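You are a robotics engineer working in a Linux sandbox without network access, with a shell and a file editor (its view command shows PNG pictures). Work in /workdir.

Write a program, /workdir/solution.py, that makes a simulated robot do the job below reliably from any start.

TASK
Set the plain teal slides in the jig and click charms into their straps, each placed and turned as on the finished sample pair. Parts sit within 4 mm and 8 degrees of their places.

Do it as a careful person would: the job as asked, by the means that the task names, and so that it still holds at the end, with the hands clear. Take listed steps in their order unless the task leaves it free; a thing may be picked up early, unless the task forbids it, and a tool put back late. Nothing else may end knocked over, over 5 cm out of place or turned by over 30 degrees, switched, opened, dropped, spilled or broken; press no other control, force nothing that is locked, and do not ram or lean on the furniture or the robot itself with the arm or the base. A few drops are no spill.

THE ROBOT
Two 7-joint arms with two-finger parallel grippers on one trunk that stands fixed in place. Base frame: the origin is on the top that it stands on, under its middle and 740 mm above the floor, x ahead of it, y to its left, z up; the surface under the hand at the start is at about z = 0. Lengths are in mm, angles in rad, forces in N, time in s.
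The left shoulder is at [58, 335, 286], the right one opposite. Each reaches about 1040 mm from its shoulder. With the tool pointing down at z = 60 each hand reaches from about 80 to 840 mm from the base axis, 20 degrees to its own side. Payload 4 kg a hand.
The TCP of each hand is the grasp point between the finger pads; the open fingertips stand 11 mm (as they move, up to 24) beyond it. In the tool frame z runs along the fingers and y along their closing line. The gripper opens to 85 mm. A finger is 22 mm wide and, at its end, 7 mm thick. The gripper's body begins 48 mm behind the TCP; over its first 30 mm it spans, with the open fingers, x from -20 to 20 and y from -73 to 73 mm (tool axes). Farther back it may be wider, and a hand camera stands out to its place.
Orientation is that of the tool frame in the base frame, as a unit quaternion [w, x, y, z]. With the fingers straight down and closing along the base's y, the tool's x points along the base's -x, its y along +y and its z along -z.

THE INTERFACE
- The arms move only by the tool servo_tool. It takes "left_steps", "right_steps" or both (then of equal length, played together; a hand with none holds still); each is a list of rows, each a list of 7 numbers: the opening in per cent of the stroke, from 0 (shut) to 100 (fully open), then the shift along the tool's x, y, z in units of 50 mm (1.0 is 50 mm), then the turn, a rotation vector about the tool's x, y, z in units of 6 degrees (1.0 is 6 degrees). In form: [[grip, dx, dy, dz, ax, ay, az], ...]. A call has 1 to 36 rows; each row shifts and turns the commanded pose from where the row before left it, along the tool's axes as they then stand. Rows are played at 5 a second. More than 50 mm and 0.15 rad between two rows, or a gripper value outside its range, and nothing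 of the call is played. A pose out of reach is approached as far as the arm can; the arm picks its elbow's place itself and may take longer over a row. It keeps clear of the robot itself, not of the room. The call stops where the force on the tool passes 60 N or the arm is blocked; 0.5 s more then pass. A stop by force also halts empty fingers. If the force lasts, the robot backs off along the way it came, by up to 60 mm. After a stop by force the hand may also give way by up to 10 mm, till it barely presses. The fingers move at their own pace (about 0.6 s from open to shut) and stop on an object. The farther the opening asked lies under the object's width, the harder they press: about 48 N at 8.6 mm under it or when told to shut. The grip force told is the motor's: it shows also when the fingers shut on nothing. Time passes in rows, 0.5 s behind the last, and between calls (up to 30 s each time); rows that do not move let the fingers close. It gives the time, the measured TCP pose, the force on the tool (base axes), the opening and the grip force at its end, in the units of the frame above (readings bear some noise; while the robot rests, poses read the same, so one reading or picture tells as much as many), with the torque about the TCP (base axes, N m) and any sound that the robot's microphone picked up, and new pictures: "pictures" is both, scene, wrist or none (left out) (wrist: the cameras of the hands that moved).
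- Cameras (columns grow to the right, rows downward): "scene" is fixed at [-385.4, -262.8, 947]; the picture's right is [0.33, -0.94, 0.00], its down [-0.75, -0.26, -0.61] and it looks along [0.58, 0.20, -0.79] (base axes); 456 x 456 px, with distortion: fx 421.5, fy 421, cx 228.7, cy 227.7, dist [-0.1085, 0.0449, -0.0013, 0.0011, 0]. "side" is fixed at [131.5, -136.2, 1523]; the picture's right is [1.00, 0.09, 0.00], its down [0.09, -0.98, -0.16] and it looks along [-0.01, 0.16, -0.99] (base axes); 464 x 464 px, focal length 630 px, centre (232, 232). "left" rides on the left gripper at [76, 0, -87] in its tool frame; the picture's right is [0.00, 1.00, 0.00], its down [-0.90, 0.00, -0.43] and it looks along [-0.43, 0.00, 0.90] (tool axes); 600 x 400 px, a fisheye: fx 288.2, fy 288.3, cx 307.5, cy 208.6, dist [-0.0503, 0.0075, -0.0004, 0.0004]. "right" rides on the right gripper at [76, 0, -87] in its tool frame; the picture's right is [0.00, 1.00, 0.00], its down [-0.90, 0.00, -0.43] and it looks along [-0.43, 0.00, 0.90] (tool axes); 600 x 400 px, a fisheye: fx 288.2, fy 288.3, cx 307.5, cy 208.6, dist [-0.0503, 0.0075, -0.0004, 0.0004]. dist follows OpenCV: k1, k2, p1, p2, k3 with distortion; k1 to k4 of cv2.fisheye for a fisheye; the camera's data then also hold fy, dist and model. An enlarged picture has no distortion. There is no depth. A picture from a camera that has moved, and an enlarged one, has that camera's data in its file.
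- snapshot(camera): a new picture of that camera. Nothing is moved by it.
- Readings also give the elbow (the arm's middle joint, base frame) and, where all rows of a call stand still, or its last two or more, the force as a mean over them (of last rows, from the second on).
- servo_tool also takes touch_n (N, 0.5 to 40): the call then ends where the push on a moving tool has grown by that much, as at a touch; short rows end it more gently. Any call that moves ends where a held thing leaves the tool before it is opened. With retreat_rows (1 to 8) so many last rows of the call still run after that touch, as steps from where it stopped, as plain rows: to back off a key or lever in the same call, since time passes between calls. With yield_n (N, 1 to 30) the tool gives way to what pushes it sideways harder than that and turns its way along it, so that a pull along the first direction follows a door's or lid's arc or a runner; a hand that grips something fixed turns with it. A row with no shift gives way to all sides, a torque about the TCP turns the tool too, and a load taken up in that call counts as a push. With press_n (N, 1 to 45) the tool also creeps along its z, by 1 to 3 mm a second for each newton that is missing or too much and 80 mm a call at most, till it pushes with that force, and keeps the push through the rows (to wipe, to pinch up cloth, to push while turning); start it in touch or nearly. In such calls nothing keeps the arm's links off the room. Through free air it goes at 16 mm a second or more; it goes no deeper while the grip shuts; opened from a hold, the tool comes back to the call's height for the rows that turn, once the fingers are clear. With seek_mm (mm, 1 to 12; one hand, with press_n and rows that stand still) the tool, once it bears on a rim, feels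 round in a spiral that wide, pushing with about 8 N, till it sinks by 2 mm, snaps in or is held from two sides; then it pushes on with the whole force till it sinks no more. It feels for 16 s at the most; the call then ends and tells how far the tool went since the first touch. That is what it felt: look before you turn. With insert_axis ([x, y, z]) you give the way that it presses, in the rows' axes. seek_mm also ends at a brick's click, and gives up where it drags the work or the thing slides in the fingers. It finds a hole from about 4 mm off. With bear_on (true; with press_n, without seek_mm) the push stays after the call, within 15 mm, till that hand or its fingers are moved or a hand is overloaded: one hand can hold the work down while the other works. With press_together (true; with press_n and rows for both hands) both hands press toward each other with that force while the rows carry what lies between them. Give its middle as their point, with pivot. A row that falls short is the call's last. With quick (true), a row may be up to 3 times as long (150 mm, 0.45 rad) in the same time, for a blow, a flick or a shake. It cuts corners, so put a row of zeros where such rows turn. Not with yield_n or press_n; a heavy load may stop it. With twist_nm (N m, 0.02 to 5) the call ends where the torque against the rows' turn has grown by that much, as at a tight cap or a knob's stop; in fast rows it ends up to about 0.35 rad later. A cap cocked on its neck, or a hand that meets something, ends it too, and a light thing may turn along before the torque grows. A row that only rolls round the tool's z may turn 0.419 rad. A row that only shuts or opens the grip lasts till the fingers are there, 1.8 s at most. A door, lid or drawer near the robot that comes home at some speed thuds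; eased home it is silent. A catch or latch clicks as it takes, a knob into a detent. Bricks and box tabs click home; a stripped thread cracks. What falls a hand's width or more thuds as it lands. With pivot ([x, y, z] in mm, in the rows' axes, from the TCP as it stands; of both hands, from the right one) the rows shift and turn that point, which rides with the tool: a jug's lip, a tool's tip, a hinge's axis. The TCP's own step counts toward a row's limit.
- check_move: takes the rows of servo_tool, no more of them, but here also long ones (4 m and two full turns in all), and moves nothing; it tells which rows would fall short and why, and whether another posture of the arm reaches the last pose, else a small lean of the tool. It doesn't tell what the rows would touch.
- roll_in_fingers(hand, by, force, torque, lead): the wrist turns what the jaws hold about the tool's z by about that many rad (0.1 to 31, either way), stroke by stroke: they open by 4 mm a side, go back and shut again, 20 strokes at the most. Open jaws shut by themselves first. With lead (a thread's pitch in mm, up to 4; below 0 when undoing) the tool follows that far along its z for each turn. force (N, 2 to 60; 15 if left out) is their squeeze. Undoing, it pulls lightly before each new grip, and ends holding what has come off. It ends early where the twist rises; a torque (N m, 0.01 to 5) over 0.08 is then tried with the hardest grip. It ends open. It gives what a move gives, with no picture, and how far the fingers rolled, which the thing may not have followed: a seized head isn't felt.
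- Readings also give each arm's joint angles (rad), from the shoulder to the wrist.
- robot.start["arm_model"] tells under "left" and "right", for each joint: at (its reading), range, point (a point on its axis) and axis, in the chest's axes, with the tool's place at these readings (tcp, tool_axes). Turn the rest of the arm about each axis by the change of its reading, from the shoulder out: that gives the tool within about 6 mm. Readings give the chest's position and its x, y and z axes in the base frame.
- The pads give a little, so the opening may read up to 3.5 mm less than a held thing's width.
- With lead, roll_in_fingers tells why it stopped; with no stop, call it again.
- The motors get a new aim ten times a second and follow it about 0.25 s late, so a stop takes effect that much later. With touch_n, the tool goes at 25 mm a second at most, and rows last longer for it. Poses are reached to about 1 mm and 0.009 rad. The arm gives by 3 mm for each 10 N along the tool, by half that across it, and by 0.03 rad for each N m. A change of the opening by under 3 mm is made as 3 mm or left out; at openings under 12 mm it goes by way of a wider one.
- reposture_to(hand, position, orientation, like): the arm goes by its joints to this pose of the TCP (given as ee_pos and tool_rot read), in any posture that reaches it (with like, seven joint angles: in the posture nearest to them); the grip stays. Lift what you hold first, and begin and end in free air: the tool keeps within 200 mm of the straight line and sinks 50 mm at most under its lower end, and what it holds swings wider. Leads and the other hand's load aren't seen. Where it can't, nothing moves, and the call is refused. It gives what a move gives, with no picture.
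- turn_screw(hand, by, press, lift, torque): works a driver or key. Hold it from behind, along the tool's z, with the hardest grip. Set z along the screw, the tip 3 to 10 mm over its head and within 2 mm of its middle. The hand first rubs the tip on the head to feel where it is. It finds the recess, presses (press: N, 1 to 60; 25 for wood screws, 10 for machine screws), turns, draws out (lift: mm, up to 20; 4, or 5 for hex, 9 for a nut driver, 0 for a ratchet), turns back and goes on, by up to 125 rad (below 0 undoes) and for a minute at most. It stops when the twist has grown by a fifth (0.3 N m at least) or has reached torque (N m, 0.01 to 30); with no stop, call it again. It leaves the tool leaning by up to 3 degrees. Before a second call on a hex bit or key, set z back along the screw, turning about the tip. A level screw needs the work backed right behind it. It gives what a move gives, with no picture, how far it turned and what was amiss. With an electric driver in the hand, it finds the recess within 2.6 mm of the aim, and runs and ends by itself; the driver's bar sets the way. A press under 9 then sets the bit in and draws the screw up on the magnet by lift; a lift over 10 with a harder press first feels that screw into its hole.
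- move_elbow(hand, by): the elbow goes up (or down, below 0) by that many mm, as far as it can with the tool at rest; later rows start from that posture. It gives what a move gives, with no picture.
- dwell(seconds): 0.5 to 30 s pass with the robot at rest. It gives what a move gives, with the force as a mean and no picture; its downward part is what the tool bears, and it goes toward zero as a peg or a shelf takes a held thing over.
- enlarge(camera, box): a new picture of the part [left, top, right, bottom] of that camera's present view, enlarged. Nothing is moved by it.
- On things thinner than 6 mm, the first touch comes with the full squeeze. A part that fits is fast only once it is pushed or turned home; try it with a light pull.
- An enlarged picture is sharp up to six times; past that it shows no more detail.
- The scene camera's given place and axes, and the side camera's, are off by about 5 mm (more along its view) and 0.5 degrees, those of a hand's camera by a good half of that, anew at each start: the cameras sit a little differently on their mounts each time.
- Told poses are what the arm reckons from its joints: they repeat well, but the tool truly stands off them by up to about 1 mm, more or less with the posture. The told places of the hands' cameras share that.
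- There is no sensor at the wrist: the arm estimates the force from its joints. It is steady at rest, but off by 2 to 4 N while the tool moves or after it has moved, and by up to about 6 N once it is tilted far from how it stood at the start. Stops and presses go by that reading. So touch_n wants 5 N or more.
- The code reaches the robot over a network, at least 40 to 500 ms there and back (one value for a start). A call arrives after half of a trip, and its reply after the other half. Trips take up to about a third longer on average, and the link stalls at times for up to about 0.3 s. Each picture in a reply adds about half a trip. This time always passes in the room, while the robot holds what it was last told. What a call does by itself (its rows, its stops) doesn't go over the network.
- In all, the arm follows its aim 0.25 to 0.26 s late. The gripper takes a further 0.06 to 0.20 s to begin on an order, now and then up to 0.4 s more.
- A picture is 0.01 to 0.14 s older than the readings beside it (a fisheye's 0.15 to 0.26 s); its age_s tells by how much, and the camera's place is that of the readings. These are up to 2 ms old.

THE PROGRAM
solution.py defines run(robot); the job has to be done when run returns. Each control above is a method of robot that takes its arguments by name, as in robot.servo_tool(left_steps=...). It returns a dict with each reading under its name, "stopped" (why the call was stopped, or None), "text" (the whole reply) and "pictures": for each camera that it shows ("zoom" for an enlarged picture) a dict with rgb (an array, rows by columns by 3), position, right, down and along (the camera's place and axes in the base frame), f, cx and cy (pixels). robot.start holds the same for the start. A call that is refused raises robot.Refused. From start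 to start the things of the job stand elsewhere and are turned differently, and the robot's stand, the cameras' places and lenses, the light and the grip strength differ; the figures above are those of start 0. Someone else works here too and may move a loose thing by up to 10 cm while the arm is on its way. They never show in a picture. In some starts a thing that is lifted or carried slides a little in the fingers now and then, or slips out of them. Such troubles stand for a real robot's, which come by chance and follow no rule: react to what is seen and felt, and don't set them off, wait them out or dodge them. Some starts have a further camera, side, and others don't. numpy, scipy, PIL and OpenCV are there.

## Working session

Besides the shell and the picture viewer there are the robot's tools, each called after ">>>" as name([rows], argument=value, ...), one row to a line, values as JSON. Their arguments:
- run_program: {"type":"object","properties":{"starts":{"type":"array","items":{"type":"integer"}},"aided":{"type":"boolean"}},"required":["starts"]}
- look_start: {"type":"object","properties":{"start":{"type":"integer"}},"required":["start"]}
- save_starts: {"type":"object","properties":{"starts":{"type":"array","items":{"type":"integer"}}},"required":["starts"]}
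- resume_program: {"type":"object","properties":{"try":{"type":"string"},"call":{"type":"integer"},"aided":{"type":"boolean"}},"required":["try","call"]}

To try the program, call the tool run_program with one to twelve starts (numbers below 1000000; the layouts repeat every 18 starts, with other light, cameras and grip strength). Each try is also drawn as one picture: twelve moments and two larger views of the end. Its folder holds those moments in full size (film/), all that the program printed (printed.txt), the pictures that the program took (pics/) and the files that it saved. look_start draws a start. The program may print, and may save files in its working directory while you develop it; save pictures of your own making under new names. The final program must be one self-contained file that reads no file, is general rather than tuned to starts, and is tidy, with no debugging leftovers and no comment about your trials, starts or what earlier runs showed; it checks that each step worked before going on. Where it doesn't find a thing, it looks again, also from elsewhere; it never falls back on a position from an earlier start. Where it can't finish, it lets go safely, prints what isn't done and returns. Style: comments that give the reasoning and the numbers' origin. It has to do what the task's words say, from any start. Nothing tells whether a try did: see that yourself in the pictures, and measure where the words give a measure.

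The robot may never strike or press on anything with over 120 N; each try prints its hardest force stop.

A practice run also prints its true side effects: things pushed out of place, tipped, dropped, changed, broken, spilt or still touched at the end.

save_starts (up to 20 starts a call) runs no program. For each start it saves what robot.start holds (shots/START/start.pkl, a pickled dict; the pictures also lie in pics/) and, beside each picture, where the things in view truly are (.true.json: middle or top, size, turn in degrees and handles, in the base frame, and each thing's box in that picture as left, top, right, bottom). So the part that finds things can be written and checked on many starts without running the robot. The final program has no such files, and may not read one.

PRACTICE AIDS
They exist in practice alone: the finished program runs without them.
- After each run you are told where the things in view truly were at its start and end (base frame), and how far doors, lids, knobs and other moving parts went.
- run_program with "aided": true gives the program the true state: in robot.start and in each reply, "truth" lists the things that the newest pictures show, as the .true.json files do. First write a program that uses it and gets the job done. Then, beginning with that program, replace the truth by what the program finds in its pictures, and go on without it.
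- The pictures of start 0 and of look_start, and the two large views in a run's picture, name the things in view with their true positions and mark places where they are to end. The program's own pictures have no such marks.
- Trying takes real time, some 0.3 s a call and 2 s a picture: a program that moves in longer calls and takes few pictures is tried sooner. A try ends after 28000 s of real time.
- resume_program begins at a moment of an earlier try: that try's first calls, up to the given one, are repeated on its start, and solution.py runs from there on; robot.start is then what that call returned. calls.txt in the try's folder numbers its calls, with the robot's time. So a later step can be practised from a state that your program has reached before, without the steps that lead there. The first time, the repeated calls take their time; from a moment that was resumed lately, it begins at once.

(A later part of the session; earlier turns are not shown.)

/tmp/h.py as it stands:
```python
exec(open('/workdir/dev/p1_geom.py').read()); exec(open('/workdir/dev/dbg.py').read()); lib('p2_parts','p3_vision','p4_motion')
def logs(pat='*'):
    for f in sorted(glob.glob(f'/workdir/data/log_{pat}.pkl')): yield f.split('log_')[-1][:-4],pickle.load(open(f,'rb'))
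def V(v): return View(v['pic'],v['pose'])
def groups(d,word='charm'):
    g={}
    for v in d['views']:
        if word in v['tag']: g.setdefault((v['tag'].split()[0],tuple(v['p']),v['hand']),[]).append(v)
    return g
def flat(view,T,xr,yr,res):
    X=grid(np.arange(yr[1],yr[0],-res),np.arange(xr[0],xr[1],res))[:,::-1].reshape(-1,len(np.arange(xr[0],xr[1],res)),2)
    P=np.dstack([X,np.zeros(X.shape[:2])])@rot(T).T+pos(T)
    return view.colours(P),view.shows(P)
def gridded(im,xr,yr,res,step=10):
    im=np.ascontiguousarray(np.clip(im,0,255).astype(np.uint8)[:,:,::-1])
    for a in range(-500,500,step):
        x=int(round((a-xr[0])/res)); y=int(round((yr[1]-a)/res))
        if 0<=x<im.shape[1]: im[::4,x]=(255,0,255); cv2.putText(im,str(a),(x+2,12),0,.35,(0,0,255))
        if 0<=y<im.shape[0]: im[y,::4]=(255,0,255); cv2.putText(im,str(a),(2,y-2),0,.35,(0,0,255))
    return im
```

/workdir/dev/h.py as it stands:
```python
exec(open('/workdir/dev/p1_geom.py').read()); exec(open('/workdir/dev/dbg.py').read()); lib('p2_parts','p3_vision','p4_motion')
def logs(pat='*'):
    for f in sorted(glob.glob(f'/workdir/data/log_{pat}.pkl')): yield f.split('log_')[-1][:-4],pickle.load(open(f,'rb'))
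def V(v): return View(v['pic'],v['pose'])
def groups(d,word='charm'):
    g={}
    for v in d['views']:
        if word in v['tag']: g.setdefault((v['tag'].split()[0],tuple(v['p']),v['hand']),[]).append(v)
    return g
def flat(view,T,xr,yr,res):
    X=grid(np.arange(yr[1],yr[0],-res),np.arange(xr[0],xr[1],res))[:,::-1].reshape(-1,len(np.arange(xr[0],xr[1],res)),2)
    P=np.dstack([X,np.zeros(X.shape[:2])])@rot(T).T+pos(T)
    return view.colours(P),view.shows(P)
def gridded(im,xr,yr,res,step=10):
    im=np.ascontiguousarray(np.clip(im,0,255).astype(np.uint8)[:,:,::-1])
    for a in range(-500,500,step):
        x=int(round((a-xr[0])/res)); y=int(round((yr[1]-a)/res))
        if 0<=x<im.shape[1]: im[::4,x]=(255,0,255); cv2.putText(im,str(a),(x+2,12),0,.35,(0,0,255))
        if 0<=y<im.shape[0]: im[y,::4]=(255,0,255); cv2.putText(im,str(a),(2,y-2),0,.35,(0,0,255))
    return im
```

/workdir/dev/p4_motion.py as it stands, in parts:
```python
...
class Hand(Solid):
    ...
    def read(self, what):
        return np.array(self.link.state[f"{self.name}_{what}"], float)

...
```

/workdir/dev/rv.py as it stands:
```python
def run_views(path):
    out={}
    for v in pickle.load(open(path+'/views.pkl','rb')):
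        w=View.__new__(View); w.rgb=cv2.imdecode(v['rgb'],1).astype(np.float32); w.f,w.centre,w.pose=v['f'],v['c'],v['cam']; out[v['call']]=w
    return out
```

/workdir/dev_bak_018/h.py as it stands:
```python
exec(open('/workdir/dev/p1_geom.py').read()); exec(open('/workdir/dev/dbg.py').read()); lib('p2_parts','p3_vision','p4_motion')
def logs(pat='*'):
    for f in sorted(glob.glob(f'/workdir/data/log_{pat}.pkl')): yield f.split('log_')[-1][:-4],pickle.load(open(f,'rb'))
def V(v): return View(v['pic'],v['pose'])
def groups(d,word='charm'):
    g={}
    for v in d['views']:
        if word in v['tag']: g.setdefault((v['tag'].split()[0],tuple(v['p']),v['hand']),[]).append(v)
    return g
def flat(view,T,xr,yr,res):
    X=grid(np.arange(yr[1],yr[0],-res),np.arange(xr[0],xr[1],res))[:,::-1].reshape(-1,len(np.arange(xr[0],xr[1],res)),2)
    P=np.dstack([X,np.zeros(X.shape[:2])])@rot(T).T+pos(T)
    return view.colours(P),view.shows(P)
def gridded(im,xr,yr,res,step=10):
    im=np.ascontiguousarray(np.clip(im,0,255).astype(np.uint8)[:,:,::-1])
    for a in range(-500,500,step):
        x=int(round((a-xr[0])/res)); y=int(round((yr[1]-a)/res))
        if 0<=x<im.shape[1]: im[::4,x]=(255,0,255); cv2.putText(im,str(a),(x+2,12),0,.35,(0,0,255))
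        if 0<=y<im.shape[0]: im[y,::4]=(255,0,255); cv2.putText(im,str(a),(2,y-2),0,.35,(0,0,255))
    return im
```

```bash
cd /workdir && cat runs/019_start7/printed.txt | cut -c1-200 | head -220
```

```text
  11    12 inspect right [330.   0.   0.] 400
  14    15 inspect right [312. 244.   9.] 196
  14    15 flat [311.3 245.8   0. ] -0.2 [0.97, 0.53, 0.23, 0.2]
  19    25 inspect left [256. 420.  30.] 141
  19    25 flat [249.  434.7  -0. ] -14.2 [0.84, 0.41, 0.4, 0.38]
  19    25 slide -1 False [249.  434.7  -0. ] -14.2
  22    31 inspect left [572. 184.  30.] 141
  22    31 flat [576.9 185.7   0. ] -4.5 [0.5, 0.47, 0.38, 0.36]
  22    31 slide -1 True [576.9 185.7   0. ] -4.51
  25    33 inspect left [580. 304.  30.] 141
  25    33 flat [577.1 297.4  -0. ] -0.1 [0.59, 0.43, 0.37, 0.37]
  25    33 slide 1 True [577.1 297.4  -0. ] -0.11
  28    36 inspect left [400 300   0] 200
  31    41 inspect left [192. 616.  30.] 141
  31    41 flat [188.7 667.7  -0. ] 52.3 [0.83, 0.53, 0.42, 0.3]
  31    41 slide 1 False [188.7 667.7  -0. ] 52.25
  34    50 inspect left [320.  40.  14.] 164
  34    50 flat [316.   39.4   0. ] -0.0 [0.85, 0.85, 0.21, 0.2]
  37    58 inspect left [690 300   0] 200
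  40    62 inspect left [690   0   0] 200
  43    65 inspect left [400   0   0] 200
  46    68 inspect left [580.  24.  68.] 140
  49    71 inspect left [580.  24.  68.] 140
  49    71 sign [580.   24.   68.    1.5   0.5] [580.   24.   68.    1.6   0.5] 0.021009501
  55    77 sample fish charm 0.86 [589.2 176.8  62.6] -90.0
  55    77 sample heart charm 0.99 [589.4 206.6  62.7] -90.2
  55    77 sample star charm 0.86 [625.7 176.6  62.3] -18.0
  55    77 sample flower charm 0.92 [625.6 206.6  62.5] -90.1
  62    89 sample flower charm 0.88 [588.8 283.1  63.6] -90.1
  62    89 sample fish charm 0.87 [588.8 312.9  63.4] -90.2
  62    89 sample heart charm 0.94 [624.9 283.   63.6] -90.1
  62    89 sample star charm 0.91 [625.  312.8  63.7] -162.2
  70   106 charm heart [ 92. 186.  10.] 0.91 [ 88.4 188.7   5.9] [ 0.2 -0.7  0.7]
  78   120 charm heart [448. 128.  10.] 0.76 [443.3 124.8   7. ] [ 0.9 -0.4  0. ]
  84   141 charm flower [448. 148.  12.] 0.62 [446.8 131.8  14.5] [ 0.9 -0.4 -0. ]
  90   150 charm flower [448. 148.  12.] 0.35 [444.8 135.3  17.8] [ 0.3  0.8 -0.6]
  96   161 charm flower [154. 222.  12.] 0.73 [148.2 219.6  10. ] [-0.  0. -1.]
 102   176 charm star [130. 238.  10.] 0.8 [130.9 236.6   5.6] [ 0. -0.  1.]
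 108   182 charm star [ 362. -114.   10.] 0.98 [ 358.9 -113.6    7.1] [0. 0. 1.]
 114   190 charm fish [346. -64.  10.] 0.98 [348.9 -66.5   7.8] [-0.9  0.3  0. ]
 122   203 charm fish [ 24. 160.  10.] 0.85 [ 21.2 163.3   6. ] [-0.3 -1.   0. ]
 122   203 take right slide right -0.69 lean 21.0 width 78.0
 129   215 refit right slide [ 0.3 -2.1 -0.1] [ 0.5 -0.5 -0.1] 0.96 178
 132   220 shut 0.6 55.8
 136   224 refit right slide [ 2.3  1.6 -0.9] [ 0.1 -1.7  0.2] 0.9 180
 138   227 seat short 2.71
 141   230 refit right slide [ 0.7 -0.2 -0.2] [ 0.6 -0.3 -0.1] 0.97 176
 147   235 seated [-1.  -0.5 -2.1] [-0.1 -1.8 -0. ] 0.62
 147   235 take left slide left -0.59 lean 8.0 width 78.0
 153   248 refit left slide [-0.3 -0.3 -0.2] [ 0.5  0.9 -0.2] 0.95 184
 156   253 shut 0.99 54.7
 160   258 refit left slide [ 1.6 -0.6  0.7] [-0.9  0.1  0.2] 0.81 200
 162   261 seat short 1.35
 165   264 refit left slide [-0.9  0.1  0.3] [ 0.2 -0.4 -0.3] 0.94 185
 171   268 seated [-1.1 -0.  -1.2] [ 0.8  0.1 -0.4] 0.84
 171   268 ===== the heart charm on the right slide
 171   268 plan: direct to right slide
 171   268 take heart charm left 0.33 lean 45.0 width 23.0
 176   279 refit heart charm [-0.1  0.2  1.2] [-0.3 -0.4  0.3] 0.93 149
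 179   284 shut 0.45 22.4
 183   288 refit heart charm [-0.5  0.4  0.4] [-0.8  0.2  0.3] 0.96 118
 184   288 refit right slide [-1.8  1.4  1.3] [0.2 0.  0.1] 0.66 182
 186   292 insert short 2.22 [ 0.5 -0.8  2.5]
 189   295 refit heart charm [-0.5  0.1  0.5] [-0.2 -0.2 -0.1] 0.95 149
 189   295 offset 1.7 0.3
 194   302 press 20 [ 1.2 -0.5 -0.6] [-3.9  2.3 19.5] 0
 195   304   > servo_tool None ['heard: snap']
 195   304 press 28 [ 1.  -0.4 -1.7] [-4.5  1.4 28. ] 1
 196   306 ===== the heart charm on the left slide
 200   312 inspect left [443.3 124.8   7. ] 240
Setback: the fingers find no room round the heart charm.
 203   314 inspect left [443.3 124.8   7. ] 240
Setback: the fingers find no room round the heart charm.
 206   317 inspect left [443.3 124.8   7. ] 240
Setback: the fingers find no room round the heart charm.
 209   320 inspect left [443.3 124.8   7. ] 240
Setback: the fingers find no room round the heart charm.
 212   322 inspect left [443.3 124.8   7. ] 240
Setback: the fingers find no room round the heart charm.
 215   325 inspect left [443.3 124.8   7. ] 240
Setback: the fingers find no room round the heart charm.
 215   325 ===== the flower charm on the right slide
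 215   325 plan: handover to right slide
 215   325 take flower charm left 0.65 lean 0.0 width 6.0
 219   332 refit flower charm [-0.2 -0.1  0.2] [ 5.6 -1.2  1.4] 0.21 181
Setback: the flower charm is not where it was.
 223   337 inspect left [446.8 131.8   0. ] 170
 226   340 inspect left [400   0   0] 200
 229   343 inspect left [400 300   0] 200
 232   347 inspect left [690   0   0] 200
 238   352 charm flower [446. 150.  12.] 0.36 [440.7 137.2  11.3] [-1.   0.   0.2]
 241   358 inspect left [690 300   0] 200
 247   364 charm flower [442. 354.  12.] 0.31 [425.8 350.7  11.2] [ 1.  -0.  -0.1]
 250   371 inspect left [110   0   0] 200
 256   378 charm flower [120.  16.  12.] 0.76 [121.9  14.   10.3] [0. 0. 1.]
 256   378 plan: direct to right slide
 256   378 take flower charm right 1.6 lean 1.0 width 21.3
 262   398 refit flower charm [ 0.1 -1.2 -0. ] [ 0.5 -0.2 -0.1] 0.8 185
 265   403 shut 1.53 21.8
 270   411 refit flower charm [-0.1  1.6 -0.6] [-2.9  0.3 -0.1] 0.88 156
 271   411 refit right slide [1.9 0.8 0.7] [0.  0.1 0. ] 0.71 126
 273   415 insert short 3.09 [-2.8  0.5  5. ]
 276   418 refit flower charm [0.3 0.3 0.5] [-0.  -0.2  0.2] 0.98 193
 276   418 offset 1.8 0.3
 281   425 press 20 [-0.1  0.3 -1.7] [-3.9 -5.1 20.2] 0
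 282   427   > servo_tool None ['heard: snap']
 282   427 press 28 [ 0.   0.1 -2.7] [ -4.8 -10.1  27.8] 1
 283   428 ===== the flower charm on the left slide
 283   428 plan: handover to left slide
 283   428 take flower charm left 0.23 lean 45.0 width 6.0
 289   442 refit flower charm [0.4 0.4 0.3] [-0.3 -0.2  0.2] 0.97 167
 292   448 shut 0.38 6.1
 295   453   > servo_tool stopped in row 15 (left hand): the held thing left the tool; the commanded pose is now the measured one []
Setback: something slipped out of the left hand.
 302   462 inspect left [390.2  38.2   0. ] 170
 308   466 charm flower [408.2  31.9  20. ] 0.89 [404.7  34.5  22.8] [ 0.4 -0.5  0.7]
 308   466 plan: direct to left slide
 308   466 take flower charm right 0.81 lean 42.0 width 23.2
 314   478 refit flower charm [ 2.5 -3.  -0.1] [-20.5 -13.2  -0.2] 0.46 133
 317   484 shut 0.82 23.1
 320   487   > servo_tool stopped in row 9 (right hand): the held thing left the tool; the commanded pose is now the measured one []
Setback: something slipped out of the right hand.
 327   500 inspect left [365.  160.9   0. ] 170
 330   502 inspect left [400 300   0] 200
 337   509 charm flower [304. 110.  12.] 0.94 [313.  112.1  10.1] [-0.7 -0.7  0. ]
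 337   509 plan: relocate
 337   509 take flower charm left 0.92 lean 20.0 width 21.6
 341   517 refit flower charm [-1.4  0.2  0.9] [0.8 0.3 0. ] 0.86 173
 344   522 shut 0.16 21.8
 354   539 inspect left [ 261.5 -150.4    0. ] 170
 360   544 charm flower [ 256. -146.   12.] 0.75 [ 257.5 -150.    12.5] [0.3 1.  0. ]
 360   544 plan: handover to left slide
 360   544 take flower charm left 0.7 lean 15.0 width 6.0
 364   555 refit flower charm [-0.9 -0.2 -0.9] [-2.   0.5 -0.6] 0.88 119
 367   560 shut 1.05 6.1
 371   571 take flower charm right 1.88 lean 45.0 width 21.3
 375   578 refit flower charm [ 1.4 -1.3 -1.7] [-0.8  0.9 -1.3] 0.91 184
 378   584 shut 0.92 21.1
 385   597 refit flower charm [-0.7 -0.6 -0.5] [0.3 0.4 0.5] 0.82 154
 386   597 refit left slide [0.9 1.3 0.3] [-0.1  0.  -0. ] 0.73 112
 388   601 insert short 2.69 [-1.1  0.   4.7]
 391   604 refit flower charm [0.6 0.2 1. ] [ 0.2 -0.3 -0.1] 1.0 183
 391   604 offset 2.3 0.4
 396   612 press 20 [ 0.3 -0.3 -1.4] [-2.6 -7.4 20. ] 0
 397   614   > servo_tool None ['heard: snap']
 397   614 press 28 [ 0.1  0.  -2.2] [ -5.5 -10.2  27.4] 1
 398   616 ===== the star charm on the right slide
 398   616 plan: direct to right slide
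 398   616 take star charm right 1.82 lean 1.0 width 23.0
 402   637 refit star charm [ 1.2 -1.   0.7] [ 0.5 -0.4  0.1] 0.99 180
 405   642 shut 0.88 22.8
 410   647 refit star charm [1.4 0.  0. ] [-0.4  2.   0.2] 0.9 231
 411   647 refit right slide [ 0.5 -1.2  0.3] [ 0.  -0.   0.2] 0.78 114
 413   650 insert short 1.66 [-1.8 -0.3  2.4]
 416   653 refit star charm [0.1 0.5 0.1] [-0.2 -0.3 -0.9] 1.0 190
 416   653 offset 1.4 1.0
 421   660   > servo_tool None ['heard: snap']
 421   660 press 20 [ 0.2  0.1 -2.2] [-3.5 -6.9 20.7] 1
 422   662 ===== the star charm on the left slide
 422   662 plan: direct to left slide
 422   662 take star charm right 1.02 lean 15.0 width 24.0
 426   678 refit star charm [1.  0.3 0.7] [-0.5  0.   0.1] 0.99 150
 429   683 shut 1.09 24.1
 435   691 refit star charm [ 0.7 -0.   0.5] [0.5 0.3 0.5] 0.87 164
 436   691 refit left slide [ 0.8 -1.3  0.4] [0.1 0.1 0.3] 0.76 123
 438   695 insert short 0.94 [-0.9  0.8  2.3]
 441   698 refit star charm [-0.8  0.5  0.1] [-0.1 -0.2 -0. ] 0.99 151
 441   698 offset 1.6 0.2
 448   713   > servo_tool None ['heard: snap']
 448   713 press 20 [ 1.6  0.7 -1. ] [-1.8 -1.1 19. ] 1
 449   714 ===== the fish charm on the right slide
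 449   714 plan: handover to right slide
 449   714 take fish charm left 0.94 lean 0.0 width 6.0
 453   720 refit fish charm [-1.1 -0.1  0.3] [-1.8 -0.6  0. ] 0.99 84
 456   725 shut 0.91 6.1
 459   732 take fish charm right 1.9 lean 45.0 width 14.2
 464   741 refit fish charm [ 0.2  0.4 -0.2] [ 0.7 -0.6  1.5] 0.89 158
 467   746 shut 0.37 13.9
Setback: the right hand can't reach a pose.
 487   788 inspect right [ 289.9 -119.6    0. ] 170
 493   793 charm fish [ 296. -116.   10.] 0.94 [ 294.7 -118.6    6.9] [1. 0. 0.]
 493   793 plan: handover to right slide
 493   793 take fish charm right 0.86 lean 0.0 width 6.0
 498   804 refit fish charm [-0.6 -2.1  1.3] [ 0.2 -0.8 -0.1] 0.91 94
 501   809 shut 1.08 6.1
 504   815 take fish charm left 1.4 lean 45.0 width 14.2
 509   826 refit fish charm [-1.2 -0.4 -0.9] [ 1.2  1.2 -0.9] 0.97 149
 512   830 shut 0.52 13.6
 519   840 refit fish charm [0.5 0.4 0. ] [ 0.2  1.3 -1.9] 0.81 106
 520   840 refit right slide [-1.7  1.3  0.1] [0.  0.1 0. ] 0.58 89
 522   844 insert short 0.8 [0.6 0.5 5.9]
 525   847 refit fish charm [ 0.1 -0.4 -0. ] [-0.3 -0.1 -1.8] 0.99 150
 525   847 offset 1.3 1.8
 531   857   > servo_tool None ['heard: snap']
 531   857 press 20 [ 0.5 -0.2 -1.8] [-2.4 -0.6 20.2] 1
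 532   858 ===== the fish charm on the left slide
 532   858 plan: handover to left slide
 532   858 take fish charm left 0.92 lean 0.0 width 6.0
 537   864 refit fish charm [ 0.1 -0.7  0.3] [-0.5  1.  -0.1] 0.97 178
 540   870 shut 0.93 6.1
 543   874 take fish charm right 0.83 lean 45.0 width 14.2
 547   881 refit fish charm [1.4 0.1 0.4] [-0.1  0.8  0.8] 0.97 149
 550   886 shut 1.03 13.9
 557   904 refit fish charm [ 0.8 -0.  -0.2] [-0.5  0.7 -2.4] 0.92 111
 558   904 refit left slide [-0.5  0.3  0.1] [0.2 0.  0.3] 0.84 103
 560   907 insert short 2.16 [-0.3  1.3  1.2]
 563   910 refit fish charm [0.1 0.2 0.5] [-0.1 -0.5 -0.1] 0.89 149
 563   910 offset 1.7 0.5
 568   917   > servo_tool None ['heard: snap']
 568   917 press 20 [ 0.2  0.  -2.2] [-4.3 -6.2 20.3] 1
 578   934 check flower charm 4.1 0.5 0.64
 578   934 check star charm 3.3 4.3 0.49
 578   934 check fish charm 3.8 3.6 0.55
 584   938 check heart charm 0.5 6.3 0.32
 584   938 check flower charm 4.2 10.5 0.41
 584   938 check star charm 2.6 1.6 0.87
 584   938 check fish charm 2.1 2.0 0.91
Not done: the heart charm on the left slide is not clicked in; the flower charm on the left slide is not as on the sample; the heart charm on the right slide is not as on the sample; the flower charm 
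 586   942 real 1622 cpu 212
```

```bash
cd /workdir && ls runs/019_start14 runs/026_start0; cat runs/026_start0/printed.txt | cut -c1-250; grep -h "seat\|slide is not" runs/019_*/printed.txt | cut -c1-200
```

```text
runs/019_start14:
calls.txt
film
film.png
pics
printed.txt
solution.py
views.pkl

runs/026_start0:
calls.txt
film
film.png
pics
printed.txt
solution.py
before [{'name': 'plain teal left-foot slide', 'centre': [310.0, 99.0, 39.0], 'size': [85.0, 214.0, 60.0], 'yaw': -90.0, 'tilt': 0, 'foot_top_z': [9.0, 69.0]}]
down [265.4, 99.5, 38.3] None
shut [265.2, 99.6, 38.2] 67.1 47.8 [-2.0, -0.5, 1.8] None
shut [265.2, 99.6, 38.2] 67.1 47.6 [-2.0, -0.8, 0.3] None
moved [267.1, 101.3, 38.2] 67.1 47.9 [-3.1, -1.4, 0.9] None
[312.  101.5  38. ] [{'name': 'plain teal left-foot slide', 'centre': [312.0, 100.0, 39.0], 'size': [85.0, 214.0, 60.0], 'yaw': -90.0, 'tilt': 0, 'foot_top_z': [9.0, 69.0]}]
down [266.8, 101.8, 38.6] None
shut [266.9, 101.4, 38.7] 67.1 47.3 [-0.6, 1.0, 2.1] None
shut [266.7, 101.7, 38.7] 67.1 47.3 [-1.2, 1.9, 4.5] None
moved [263.0, 101.4, 38.8] 67.1 47.7 [-2.7, 0.6, 0.5] None
[308.  101.5  38. ] [{'name': 'plain teal left-foot slide', 'centre': [309.0, 100.0, 39.0], 'size': [85.0, 214.0, 60.0], 'yaw': -90.0, 'tilt': 0, 'foot_top_z': [9.0, 69.0]}]
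down [263.5, 101.7, 38.1] None
shut [263.5, 101.6, 38.4] 67.1 47.8 [-0.8, 0.2, 0.8] None
shut [263.5, 101.5, 38.3] 67.1 47.8 [-1.2, -0.3, 1.7] None
moved [263.8, 97.5, 38.1] 67.1 47.5 [-1.6, -0.3, 1.9] None
[308.   97.5  38. ] [{'name': 'plain teal left-foot slide', 'centre': [309.0, 96.0, 39.0], 'size': [85.0, 214.0, 60.0], 'yaw': -90.0, 'tilt': 0, 'foot_top_z': [9.0, 69.0]}]
down [263.4, 97.5, 37.0] None
shut [263.5, 97.4, 37.2] 67.1 47.5 [-0.8, -0.6, -0.3] None
shut [263.5, 97.4, 37.3] 67.1 48.2 [-0.7, -0.8, -0.1] None
moved [267.7, 97.0, 37.2] 67.1 47.5 [-1.3, 0.8, 0.3] None
[312.   97.5  38. ] [{'name': 'plain teal left-foot slide', 'centre': [313.0, 95.0, 39.0], 'size': [85.0, 214.0, 60.0], 'yaw': -90.0, 'tilt': 0, 'foot_top_z': [9.0, 69.0]}]
down [267.3, 98.3, 38.6] None
shut [267.3, 98.5, 39.0] 66.7 47.9 [-1.8, -0.8, 2.1] None
shut [267.1, 98.6, 39.0] 66.7 48.1 [-1.8, 0.3, 3.4] None
moved [265.4, 100.4, 39.0] 66.7 47.8 [-1.0, -0.5, -0.1] None
[310.   99.5  38. ] [{'name': 'plain teal left-foot slide', 'centre': [312.0, 98.0, 39.0], 'size': [85.0, 214.0, 60.0], 'yaw': -90.0, 'tilt': 0, 'foot_top_z': [9.0, 69.0]}]
 143   252 seat short 0.75
 152   264 seated [-0.7 -0.2 -1.3] [ 0.   0.1 -1. ] 0.94
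 168   296 seat short 2.21
 177   308 seated [-0.5 -0.7 -0.9] [ 1.1 -0.  -0.6] 0.82
 125   227 seat short 3.18
 146   252 seat short 1.98
 155   260 seated [-0.9  0.1 -1.9] [-0.3  0.1  0.4] 0.95
 170   286 seat short 1.86
 179   295 seated [-1.8  0.9 -1.7] [-0.5  0.1 -0.4] 0.45
Setback: the left slide is not down in its pocket.
 194   319 seat short 1.39
 203   328 seated [ 1.6 -0.2 -2. ] [ 0.1 -0.2  0.1] 0.86
Not done: the heart charm on the right slide is not as on the sample.
 283   577 seat short 1.25
 292   586 seated [-0.5 -0.2  0.3] [ 1.8  1.2 -0.3] 0.67
 307   618 seat short 1.74
 316   628 seated [ 1.1 -0.8  0.5] [ 0.8 -0.6  0.3] 0.7
 151   269 seat short 4.71
 160   280 seated [-0.2  1.4 -0.3] [ 1.1 -0.5  0.3] 0.65
 178   314 seat short 1.47
 187   326 seated [-1.3  0.3 -1.8] [-0.3  0.4 -0.3] 0.99
 167   276 seat short 1.71
 176   285 seated [-0.4 -0.9 -0.9] [-0.4 -0.6 -0.3] 0.75
 189   304 seat short 2.51
 198   313 seated [ 0.5  0.5 -0.2] [-0.6 -0.6  0.2] 0.71
 138   227 seat short 2.71
 147   235 seated [-1.  -0.5 -2.1] [-0.1 -1.8 -0. ] 0.62
 162   261 seat short 1.35
 171   268 seated [-1.1 -0.  -1.2] [ 0.8  0.1 -0.4] 0.84
Not done: the heart charm on the left slide is not clicked in; the flower charm on the left slide is not as on the sample; the heart charm on the right slide is not as on the sample; the flower charm 
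```

```bash
cd /workdir && cat runs/019_start14/printed.txt | cut -c1-180 | sed -n 30,260p
```

```text
  62   113 charm heart [ 128. -118.   10.] 0.45 [ 125.5 -114.7    7.2] [ 0.9 -0.5  0. ]
  70   137 charm heart [ 678. -154.   10.] 0.24 [ 664.  -139.5    9.9] [ 0.4 -0.7  0.5]
  73   150 inspect right [400   0   0] 200
  76   155 inspect right [110   0   0] 200
  82   163 charm heart [ 508. -246.   10.] 0.19 [ 503.5 -251.5   18.2] [-0.5  0.9 -0. ]
  85   176 inspect right [ 400 -300    0] 200
  88   180 inspect right [ 110 -300    0] 200
  94   188 charm heart [ 496. -260.   10.] 0.18 [ 489.3 -262.6   10.4] [1.  0.2 0.1]
  99   206 inspect left [400 300   0] 200
 108   219 charm heart [ 682. -168.   10.] 0.32 [ 684.4 -162.2   13.8] [ 0. -1.  0.]
 111   231 inspect right [690   0   0] 200
 114   238 inspect right [110 300   0] 200
 121   255 charm heart [ 372. -660.   10.] 0.26 [ 371.3 -667.3    8.8] [0.2 0.2 1. ]
 124   268 inspect right [ 690 -300    0] 200
 129   276 inspect left [690 300   0] 200
 136   287 charm heart [ 130. -122.   10.] 0.82 [ 123.6 -116.8    9.6] [ 0.9 -0.5 -0. ]
 145   315 charm flower [ 192. -362.   12.] 0.46 [ 193.3 -360.8    6.5] [-0.   0.1  1. ]
 151   328 charm flower [ 66. -64.  12.] 0.39 [ 69.3 -61.5  10.6] [-0.2  0.3 -0.9]
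 157   340 charm flower [350. 326.  12.] 0.17 [339.5 327.    9.7] [-0.7 -0.7  0. ]
 163   351 charm flower [422.7  -3.3  20. ] 0.26 [415.   -7.5  17.8] [ 0.9 -0.   0.4]
 169   363 charm flower [ 338. -190.   12.] 0.5 [ 332.3 -192.8   21.9] [-0.  -1.   0.1]
 177   381 charm flower [ 422.7 -105.5   20. ] 0.22 [ 423.4 -102.5   13.4] [ 0.9  0.  -0.4]
 183   391 charm flower [ 450. -122.   12.] 0.27 [ 432.3 -115.5   19.5] [ 1.  -0.  -0.1]
 191   409 charm flower [ 394. -626.   12.] 0.44 [ 388.9 -612.    11.3] [-0.  -1.   0.2]
 197   422 charm flower [ 324. -662.   12.] 0.24 [ 324.1 -664.     8.6] [0.3 0.2 0.9]
 204   436 charm flower [ 78. -42.  12.] 0.32 [ 67.2 -57.2   8.5] [-0.  0.  1.]
 211   452 charm flower [ 192. -362.   12.] 0.71 [ 193.4 -359.6    8.3] [-0. -0.  1.]
 217   468 charm star [ 380. -358.   10.] 0.97 [ 380.5 -356.6    9.5] [-0. -0.  1.]
 223   479 charm star [ 122. -260.   10.] 0.99 [ 123.7 -259.2    9.8] [-0. -0.  1.]
 229   490 charm fish [ 318. -192.   10.] 0.83 [ 315.  -193.2    9.7] [ 0.  0. -1.]
 235   497 charm fish [ 398. -186.   10.] 0.82 [ 394.6 -189.5    8. ] [ 0.4  0.9 -0. ]
 235   497 take right slide right -0.13 lean 0.0 width 78.0
 239   505 refit right slide [ 1.4 -0.2 -0.3] [-0.7 -0.3 -0.3] 0.93 174
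 242   512 shut 0.4 51.1
 243   514   > servo_tool stopped in row 4 (right hand): the held thing left the tool; the commanded pose is now the measured one []
Setback: something slipped out of the right hand.
 249   522 inspect right [248.3 134.4   0. ] 170
 252   526 inspect right [252. 140.  30.] 141
 252   526 flat [251.1 136.9  -0. ] 8.1 [0.76, 0.38, 0.26, 0.24]
 252   526 slide -1 False [251.1 136.9  -0. ] 8.08
 252   526 take right slide right -0.33 lean 0.0 width 78.0
 257   536 refit right slide [ 1.5 -0.3 -0.1] [ 0.1 -0.1 -0.2] 0.95 174
 260   542 shut 0.62 53.2
 261   544   > servo_tool stopped in row 4 (right hand): the held thing left the tool; the commanded pose is now the measured one []
Setback: something slipped out of the right hand.
 267   552 inspect right [252.5 136.6   0. ] 170
 270   555 inspect right [260. 136.  30.] 141
 270   555 flat [256.6 139.1  -0. ] 8.4 [0.81, 0.37, 0.37, 0.3]
 270   555 slide -1 False [256.6 139.1  -0. ] 8.43
 270   555 take right slide right -0.31 lean 8.0 width 78.0
 274   560 refit right slide [-0.1  0.5 -0.5] [ 0.6  0.  -0.2] 0.91 177
 277   568 shut 0.24 54.5
 281   572 refit right slide [0.6 0.9 1.4] [ 0.4 -0.   0. ] 0.86 188
 283   577 seat short 1.25
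 286   580 refit right slide [-0.9 -0.3  0.6] [ 0.8 -0.3 -0.3] 0.93 175
 292   586 seated [-0.5 -0.2  0.3] [ 1.8  1.2 -0.3] 0.67
 292   586 take left slide right -0.51 lean 11.0 width 78.0
 297   598 refit left slide [0.7 0.  0.1] [-0.5  0.7 -0.1] 0.89 178
 300   605 shut 0.88 64.0
 305   614 refit left slide [-0.2  0.7 -0.1] [0.9 0.6 0. ] 0.84 165
 307   618 seat short 1.74
 310   622 refit left slide [ 1.2 -1.1  1.2] [ 0.7 -0.2  0.3] 0.94 175
 316   628 seated [ 1.1 -0.8  0.5] [ 0.8 -0.6  0.3] 0.7
 316   628 ===== the heart charm on the right slide
 316   628 plan: handover to right slide
 316   628 take heart charm left 0.88 lean 0.0 width 6.0
 322   644 refit heart charm [ 0.1 -0.9  0.2] [-0.2 -0.1  0.1] 0.86 101
 325   650 shut 1.48 6.0
 330   664 take heart charm right 1.88 lean 45.0 width 21.4
 335   673 refit heart charm [-1.6 -2.3  2.2] [-3.1 18.6 14. ] 0.54 125
 338   680 shut 0.54 21.2
 345   694 refit heart charm [-0.3 -0.4  0.4] [ 6.3  4.6 -4.3] 0.41 116
 346   694 refit right slide [-0.3 -0.7 -0.1] [-0.2  0.1  0.2] 0.86 108
 348   699 insert short 9.04 [-0.7  0.9  2.3]
Setback: the heart charm missed its hole.
 357   714 inspect right [319.5 150.4   0. ] 170
 363   720 charm heart [326. 136.  10.] 0.96 [322.7 138.2   8.3] [ 0.4 -0.9  0. ]
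 363   720 plan: handover to right slide
 363   720 take heart charm right 0.68 lean 0.0 width 6.0
 367   728 refit heart charm [-0.1  0.1 -0. ] [-0.3  0.5 -0. ] 0.87 105
 370   735 shut 0.38 6.0
 373   743 take heart charm left 1.79 lean 45.0 width 21.4
 378   750 refit heart charm [-1.9  0.8 -1.2] [ 2.2 -0.   0.2] 0.95 150
 381   757 shut 0.22 21.2
 391   781 refit heart charm [0.8 0.8 0.4] [ 0.4 -0.4  0. ] 0.78 111
 392   781 refit right slide [0.3 1.5 0. ] [-0.5 -0.   0.2] 0.91 171
 394   786 insert short 1.23 [ 0.6 -0.1  3.2]
 397   790 refit heart charm [ 0.3 -0.4 -0.2] [ 0.6 -0.4 -0.2] 0.92 152
 397   790 offset 1.1 0.7
 403   801   > servo_tool None ['heard: snap']
 403   801 press 20 [-0.  -0.3 -2.2] [-4.6  6.4 20.4] 1
 404   804 ===== the heart charm on the left slide
 404   804 plan: relocate
 404   804 take heart charm right 1.38 lean 0.0 width 23.7
 411   824 refit heart charm [-0.9  0.4  0.2] [-0.2  0.   0.4] 0.93 148
 414   830 shut 0.66 19.6
 426   854 inspect left [381.6 181.8   0. ] 170
 432   862 charm heart [386. 190.  10.] 0.77 [383.  185.8   6.1] [0.3 0.6 0.7]
 432   862 plan: direct to left slide
 432   862 take heart charm left 0.76 lean 45.0 width 23.0
 437   881 refit heart charm [-0.4  0.5 -0.1] [ 0.1 -0.5  0.4] 0.89 149
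 440   888 shut 1.13 22.4
 444   894 refit heart charm [-0.8  1.6  0.1] [-0.6 -0.1  1.1] 0.83 129
 445   894 refit left slide [-0.2  0.6 -0.8] [ 0.  -0.1  0.2] 0.35 132
Setback: the hole is not where it was.
 454   910 inspect left [350.3 151.2   0. ] 170
 460   919 charm heart [352. 154.  10.] 0.76 [351.1 151.1   7.1] [-0.1  0.   1. ]
 460   919 plan: direct to left slide
 460   919 take heart charm right 1.74 lean 5.0 width 20.5
 466   943 refit heart charm [ 0.5 -2.2  2.5] [-16.  -16.5   1.2] 0.53 112
 469   950 shut 0.89 20.4
 473   954 refit heart charm [ 1.2 -0.4  0.7] [-10.2  -5.8  -3.5] 0.36 136
 474   954 refit left slide [ 0.5  0.5 -0.3] [0.1 0.1 0. ] 0.81 157
 476   959 insert short 8.0 [-1.   0.7  2.3]
Setback: the heart charm missed its hole.
 485   974 inspect right [349.3 151.    0. ] 170
 491   980 charm heart [354. 156.  10.] 0.9 [349.8 155.8   7.4] [ 0.7 -0.   0.7]
 491   980 plan: direct to left slide
 491   980 take heart charm left 0.08 lean 0.0 width 23.0
 497   996 refit heart charm [-0.5  2.3 -0.2] [-0.  -0.4  0.2] 1.0 130
 500  1002 shut 1.02 22.4
 505  1011 refit heart charm [-0.7  1.3 -0.5] [-2.5 -0.3  2.1] 0.94 116
 506  1011 refit left slide [-0.8  2.4 -0.5] [-0.1 -0.   0.1] 0.55 90
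 508  1016 insert short 2.84 [2.1 0.6 7.8]
 511  1020 refit heart charm [ 0.6 -0.4  0.4] [ 0.1 -0.4  0.1] 0.99 130
 511  1020 offset 1.7 0.4
 516  1030 press 20 [ 0.6 -0.9 -1.2] [-2.4  2.8 19.6] 0
 517  1032   > servo_tool None ['heard: snap']
 517  1032 press 28 [ 0.4 -0.7 -2. ] [-3.4  6.3 27.7] 1
 518  1034 ===== the flower charm on the right slide
 518  1034 plan: direct to right slide
 518  1034 take flower charm left 0.93 lean 14.0 width 23.2
 523  1053 refit flower charm [0.5 0.2 0.2] [-0.2 -0.  -0.2] 0.9 145
 526  1060 shut 1.07 23.6
 530  1065 refit flower charm [ 1.1  0.9 -0.2] [-2.2  0.6  0.1] 0.92 171
 531  1065 refit right slide [0.6 1.4 0.3] [ 0.1 -0.2 -0.2] 0.76 112
 533  1070 insert short 1.26 [1.7 0.3 4.8]
 536  1074 refit flower charm [ 0.7 -0.   0. ] [ 0.8 -0.2 -0.2] 0.97 143
 536  1074 offset 1.4 0.8
 541  1083 press 20 [ 0.9 -0.7 -1.4] [-3.4  4.2 20.5] 0
 542  1085 press 28 [ 1.1 -1.  -1.6] [-3.8  4.7 27.2] 0
 543  1087   > servo_tool None ['heard: snap']
 543  1087 press 36 [ 1.1 -1.2 -2.6] [-5.4  8.6 36.6] 1
 544  1089 ===== the flower charm on the left slide
 544  1089 plan: handover to left slide
 544  1089 take flower charm left 0.88 lean 7.0 width 6.0
 548  1097 refit flower charm [-0.1 -1.2 -0.3] [-10.   -2.8  -0.9] 0.07 179
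Setback: the flower charm is not where it was.
 554  1106 inspect left [ 332.3 -192.8    0. ] 170
 559  1116 inspect right [ 400 -300    0] 200
 562  1120 inspect right [400   0   0] 200
 565  1125 inspect right [ 110 -300    0] 200
 573  1140 charm flower [ 68. -64.  12.] 0.67 [ 69.9 -62.6   6.8] [ 0. -0.  1.]
 573  1140 plan: direct to left slide
 573  1140 take flower charm left 1.7 lean 0.0 width 21.3
 577  1157 refit flower charm [ 0.  -0.2  0.3] [-0.2 -0.1  0. ] 0.94 188
 580  1163 shut 0.79 21.2
 584  1168 refit flower charm [1.3 1.  0.4] [-0.3 -0.1 -0.6] 0.83 145
 585  1168 refit left slide [ 0.8 -0.6 -0.6] [ 0. -0.  0.] 0.69 120
 587  1174 insert short 2.05 [ 1.1 -0.2  1.6]
 590  1177 refit flower charm [-0.2  0.1  0.6] [ 0.2 -0.3  1.1] 0.97 187
 590  1177 offset 1.8 1.1
 595  1188 press 20 [ 0.8 -1.1 -0.7] [-2.8  2.6 19.8] 0
 596  1191   > servo_tool None ['heard: snap']
 596  1191 press 28 [ 0.4 -0.9 -1.8] [-5.   4.8 27.3] 1
 597  1193 ===== the star charm on the right slide
 597  1193 plan: direct to right slide
 597  1193 take star charm right 1.49 lean 1.0 width 23.0
 603  1224 refit star charm [ 0.3 -1.  -0.3] [ 0.1  0.5 -0.1] 0.96 189
 606  1231 shut 1.41 22.8
 610  1235 refit star charm [ 0.8 -0.4 -0.2] [-0.2  2.4  0.1] 0.94 215
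 611  1235 refit right slide [ 1.3 -0.5 -0.4] [0.1 0.  0.3] 0.37 111
 613  1240 insert short 8.58 [-1.8  0.2  2.4]
Setback: the star charm missed its hole.
 622  1255 inspect right [348.6 150.6   0. ] 170
 628  1262 charm star [348. 150.  10.] 0.84 [348.1 150.6   8.5] [-0. -0.  1.]
 628  1262 plan: direct to right slide
 628  1262 take star charm right 1.87 lean 1.0 width 22.9
 632  1288 refit star charm [-0.2 -0.2  0.1] [-0.2  0.1  0.2] 0.96 181
 635  1294 shut 0.55 22.8
 639  1300 refit star charm [ 0.5  0.  -0.4] [ 0.3  0.1 -0.2] 0.86 148
 640  1300 refit right slide [ 0.4 -2.3  0.8] [ 0.2 -0.1 -0.1] 0.72 92
 642  1304 insert short 0.62 [-0.8  2.   1.7]
 645  1308 refit star charm [ 0.2  0.1 -0.3] [ 0.4 -0.1  0.1] 0.98 181
 645  1308 offset 1.0 0.4
 650  1318   > servo_tool None ['heard: snap']
 650  1318 press 20 [ 0.7 -0.5 -3. ] [-4.2 -0.7 20.2] 1
 651  1320 ===== the star charm on the left slide
 651  1320 plan: direct to left slide
 651  1320 take star charm left 0.92 lean 15.0 width 24.0
 657  1342 refit star charm [ 0.7  1.  -1.4] [-0.3 -0.1  0.1] 0.95 177
 660  1348 shut 0.6 24.0
 664  1354 refit star charm [ 0.1  1.2 -0. ] [-1.9  1.8 -1.4] 0.9 166
 665  1354 refit left slide [ 0.3 -0.5  0.2] [ 0.  -0.1  0.4] 0.65 132
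 667  1358 insert short 2.13 [1.3 0.9 6.1]
 670  1362 refit star charm [-0.6  0.4  0.5] [-0.  -0.2 -0.2] 0.97 176
 670  1362 offset 1.8 0.3
 675  1372 press 20 [ 0.8 -0.2 -1. ] [-2.1  3.9 19.4] 0
 676  1374   > servo_tool None ['heard: snap']
 676  1374 press 28 [ 0.6  0.1 -1.9] [-3.5  5.4 27.4] 1
 677  1376 ===== the fish charm on the right slide
 677  1376 plan: handover to right slide
 677  1376 take fish charm right 0.0 lean 45.0 width 6.0
 684  1391 refit fish charm [-0.  -0.3 -0.4] [-0.9  0.5  0.9] 1.0 59
 687  1398 shut 0.9 6.0
 699  1423 take fish charm left 1.92 lean 68.0 width 14.2
Setback: the left hand can't reach a pose.
 711  1451 inspect left [360.  240.2   0. ] 170
 717  1459 charm fish [362. 250.  10.] 0.83 [359.8 247.7   6. ] [0.8 0.6 0. ]
 717  1459 plan: handover to right slide
 717  1459 take fish charm right 0.52 lean 0.0 width 6.0
 724  1477 refit fish charm [ 2.1 -0.4  0.9] [ 0.1 -0.2 -0.1] 0.94 84
Setback: the fingers met something 7.4 mm short of the fish charm.
 733  1495 inspect left [361.9 247.3   0. ] 170
 739  1501 charm fish [370. 248.  10.] 0.92 [366.8 244.6   7. ] [0.9 0.5 0. ]
 739  1501 plan: handover to right slide
 739  1501 take fish charm right 0.67 lean 1.0 width 6.0
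 745  1516 refit fish charm [ 1.7 -0.5  0.5] [0.2 0.  0.1] 0.91 85
 748  1523 shut 0.42 6.0
 752  1531 take fish charm left 1.63 lean 45.0 width 14.2
 756  1538 refit fish charm [ 0.8  1.1 -0.3] [0.6 0.5 3.2] 0.91 149
 759  1544 shut 1.05 13.6
 767  1564 refit fish charm [ 0.1  0.7 -0.6] [-1.6  0.4 -3.3] 0.89 114
 768  1564 refit right slide [-0.3  2.3 -1.6] [ 0.2 -0.   0.2] 0.91 78
 770  1570 insert short 1.93 [ 1.5 -0.1  6.1]
 773  1574 refit fish charm [-0.3  0.2  0.7] [ 1.7  0.1 -0. ] 0.98 150
 773  1574 offset 1.9 1.7
 779  1584   > servo_tool None ['heard: snap']
 779  1584 press 20 [ 0.2 -0.3 -2.2] [-2.7  4.7 17.6] 1
 780  1586 ===== the fish charm on the left slide
 780  1586 plan: relocate
```

```bash
cd /workdir && cat dev/dbg.py; cat > /tmp/t1.py <<'E'
exec(open('/workdir/dev/h.py').read()); exec(open('/workdir/dev/rv.py').read())
vs=run_views('runs/019_start7')
ims=[cv2.resize(vs[c].rgb,(640,640))[:,:,::-1] for c in (144,147,168,171,184,271)]
cv2.imwrite('/tmp/a.png',np.vstack([np.hstack(ims[:3]),np.hstack(ims[3:])]))
print(sorted(vs)[:60])
E
python /tmp/t1.py
```

```text
import sys,pickle,json,glob,os,time
sys.path.insert(0,'/workdir')
from mont import mont
np.set_printoptions(precision=2,suppress=True,linewidth=170)
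def draw(view,e,pose,col=(0,255,0),im=None,gamma=1):
    if im is None: im=np.ascontiguousarray((255*(np.clip(view.rgb,0,255)/255)**gamma).astype(np.uint8)[:,:,::-1])
    for u in view.pixel(carry(pose,e[:,:3])): 
        if np.abs(u).max()<3000: cv2.circle(im,(int(u[0]*16),int(u[1]*16)),18,col,-1,cv2.LINE_AA,4)
    return im
def lib(*names):
    for n in names: exec(open(f'/workdir/dev/{n}.py').read(),globals())
[11, 14, 19, 22, 25, 28, 31, 34, 37, 40, 43, 46, 49, 52, 55, 58, 62, 67, 70, 75, 78, 81, 84, 87, 90, 93, 96, 99, 102, 105, 108, 111, 114, 119, 122, 129, 136, 141, 144, 147, 153, 160, 165, 168, 171, 176, 183, 184, 189, 200, 203, 206, 209, 212, 215, 219, 223, 226, 229, 232][ WARN:0@2.062] global loadsave.cpp:1063 imwrite_ Unsupported depth image for selected encoder is fallbacked to CV_8U.
```

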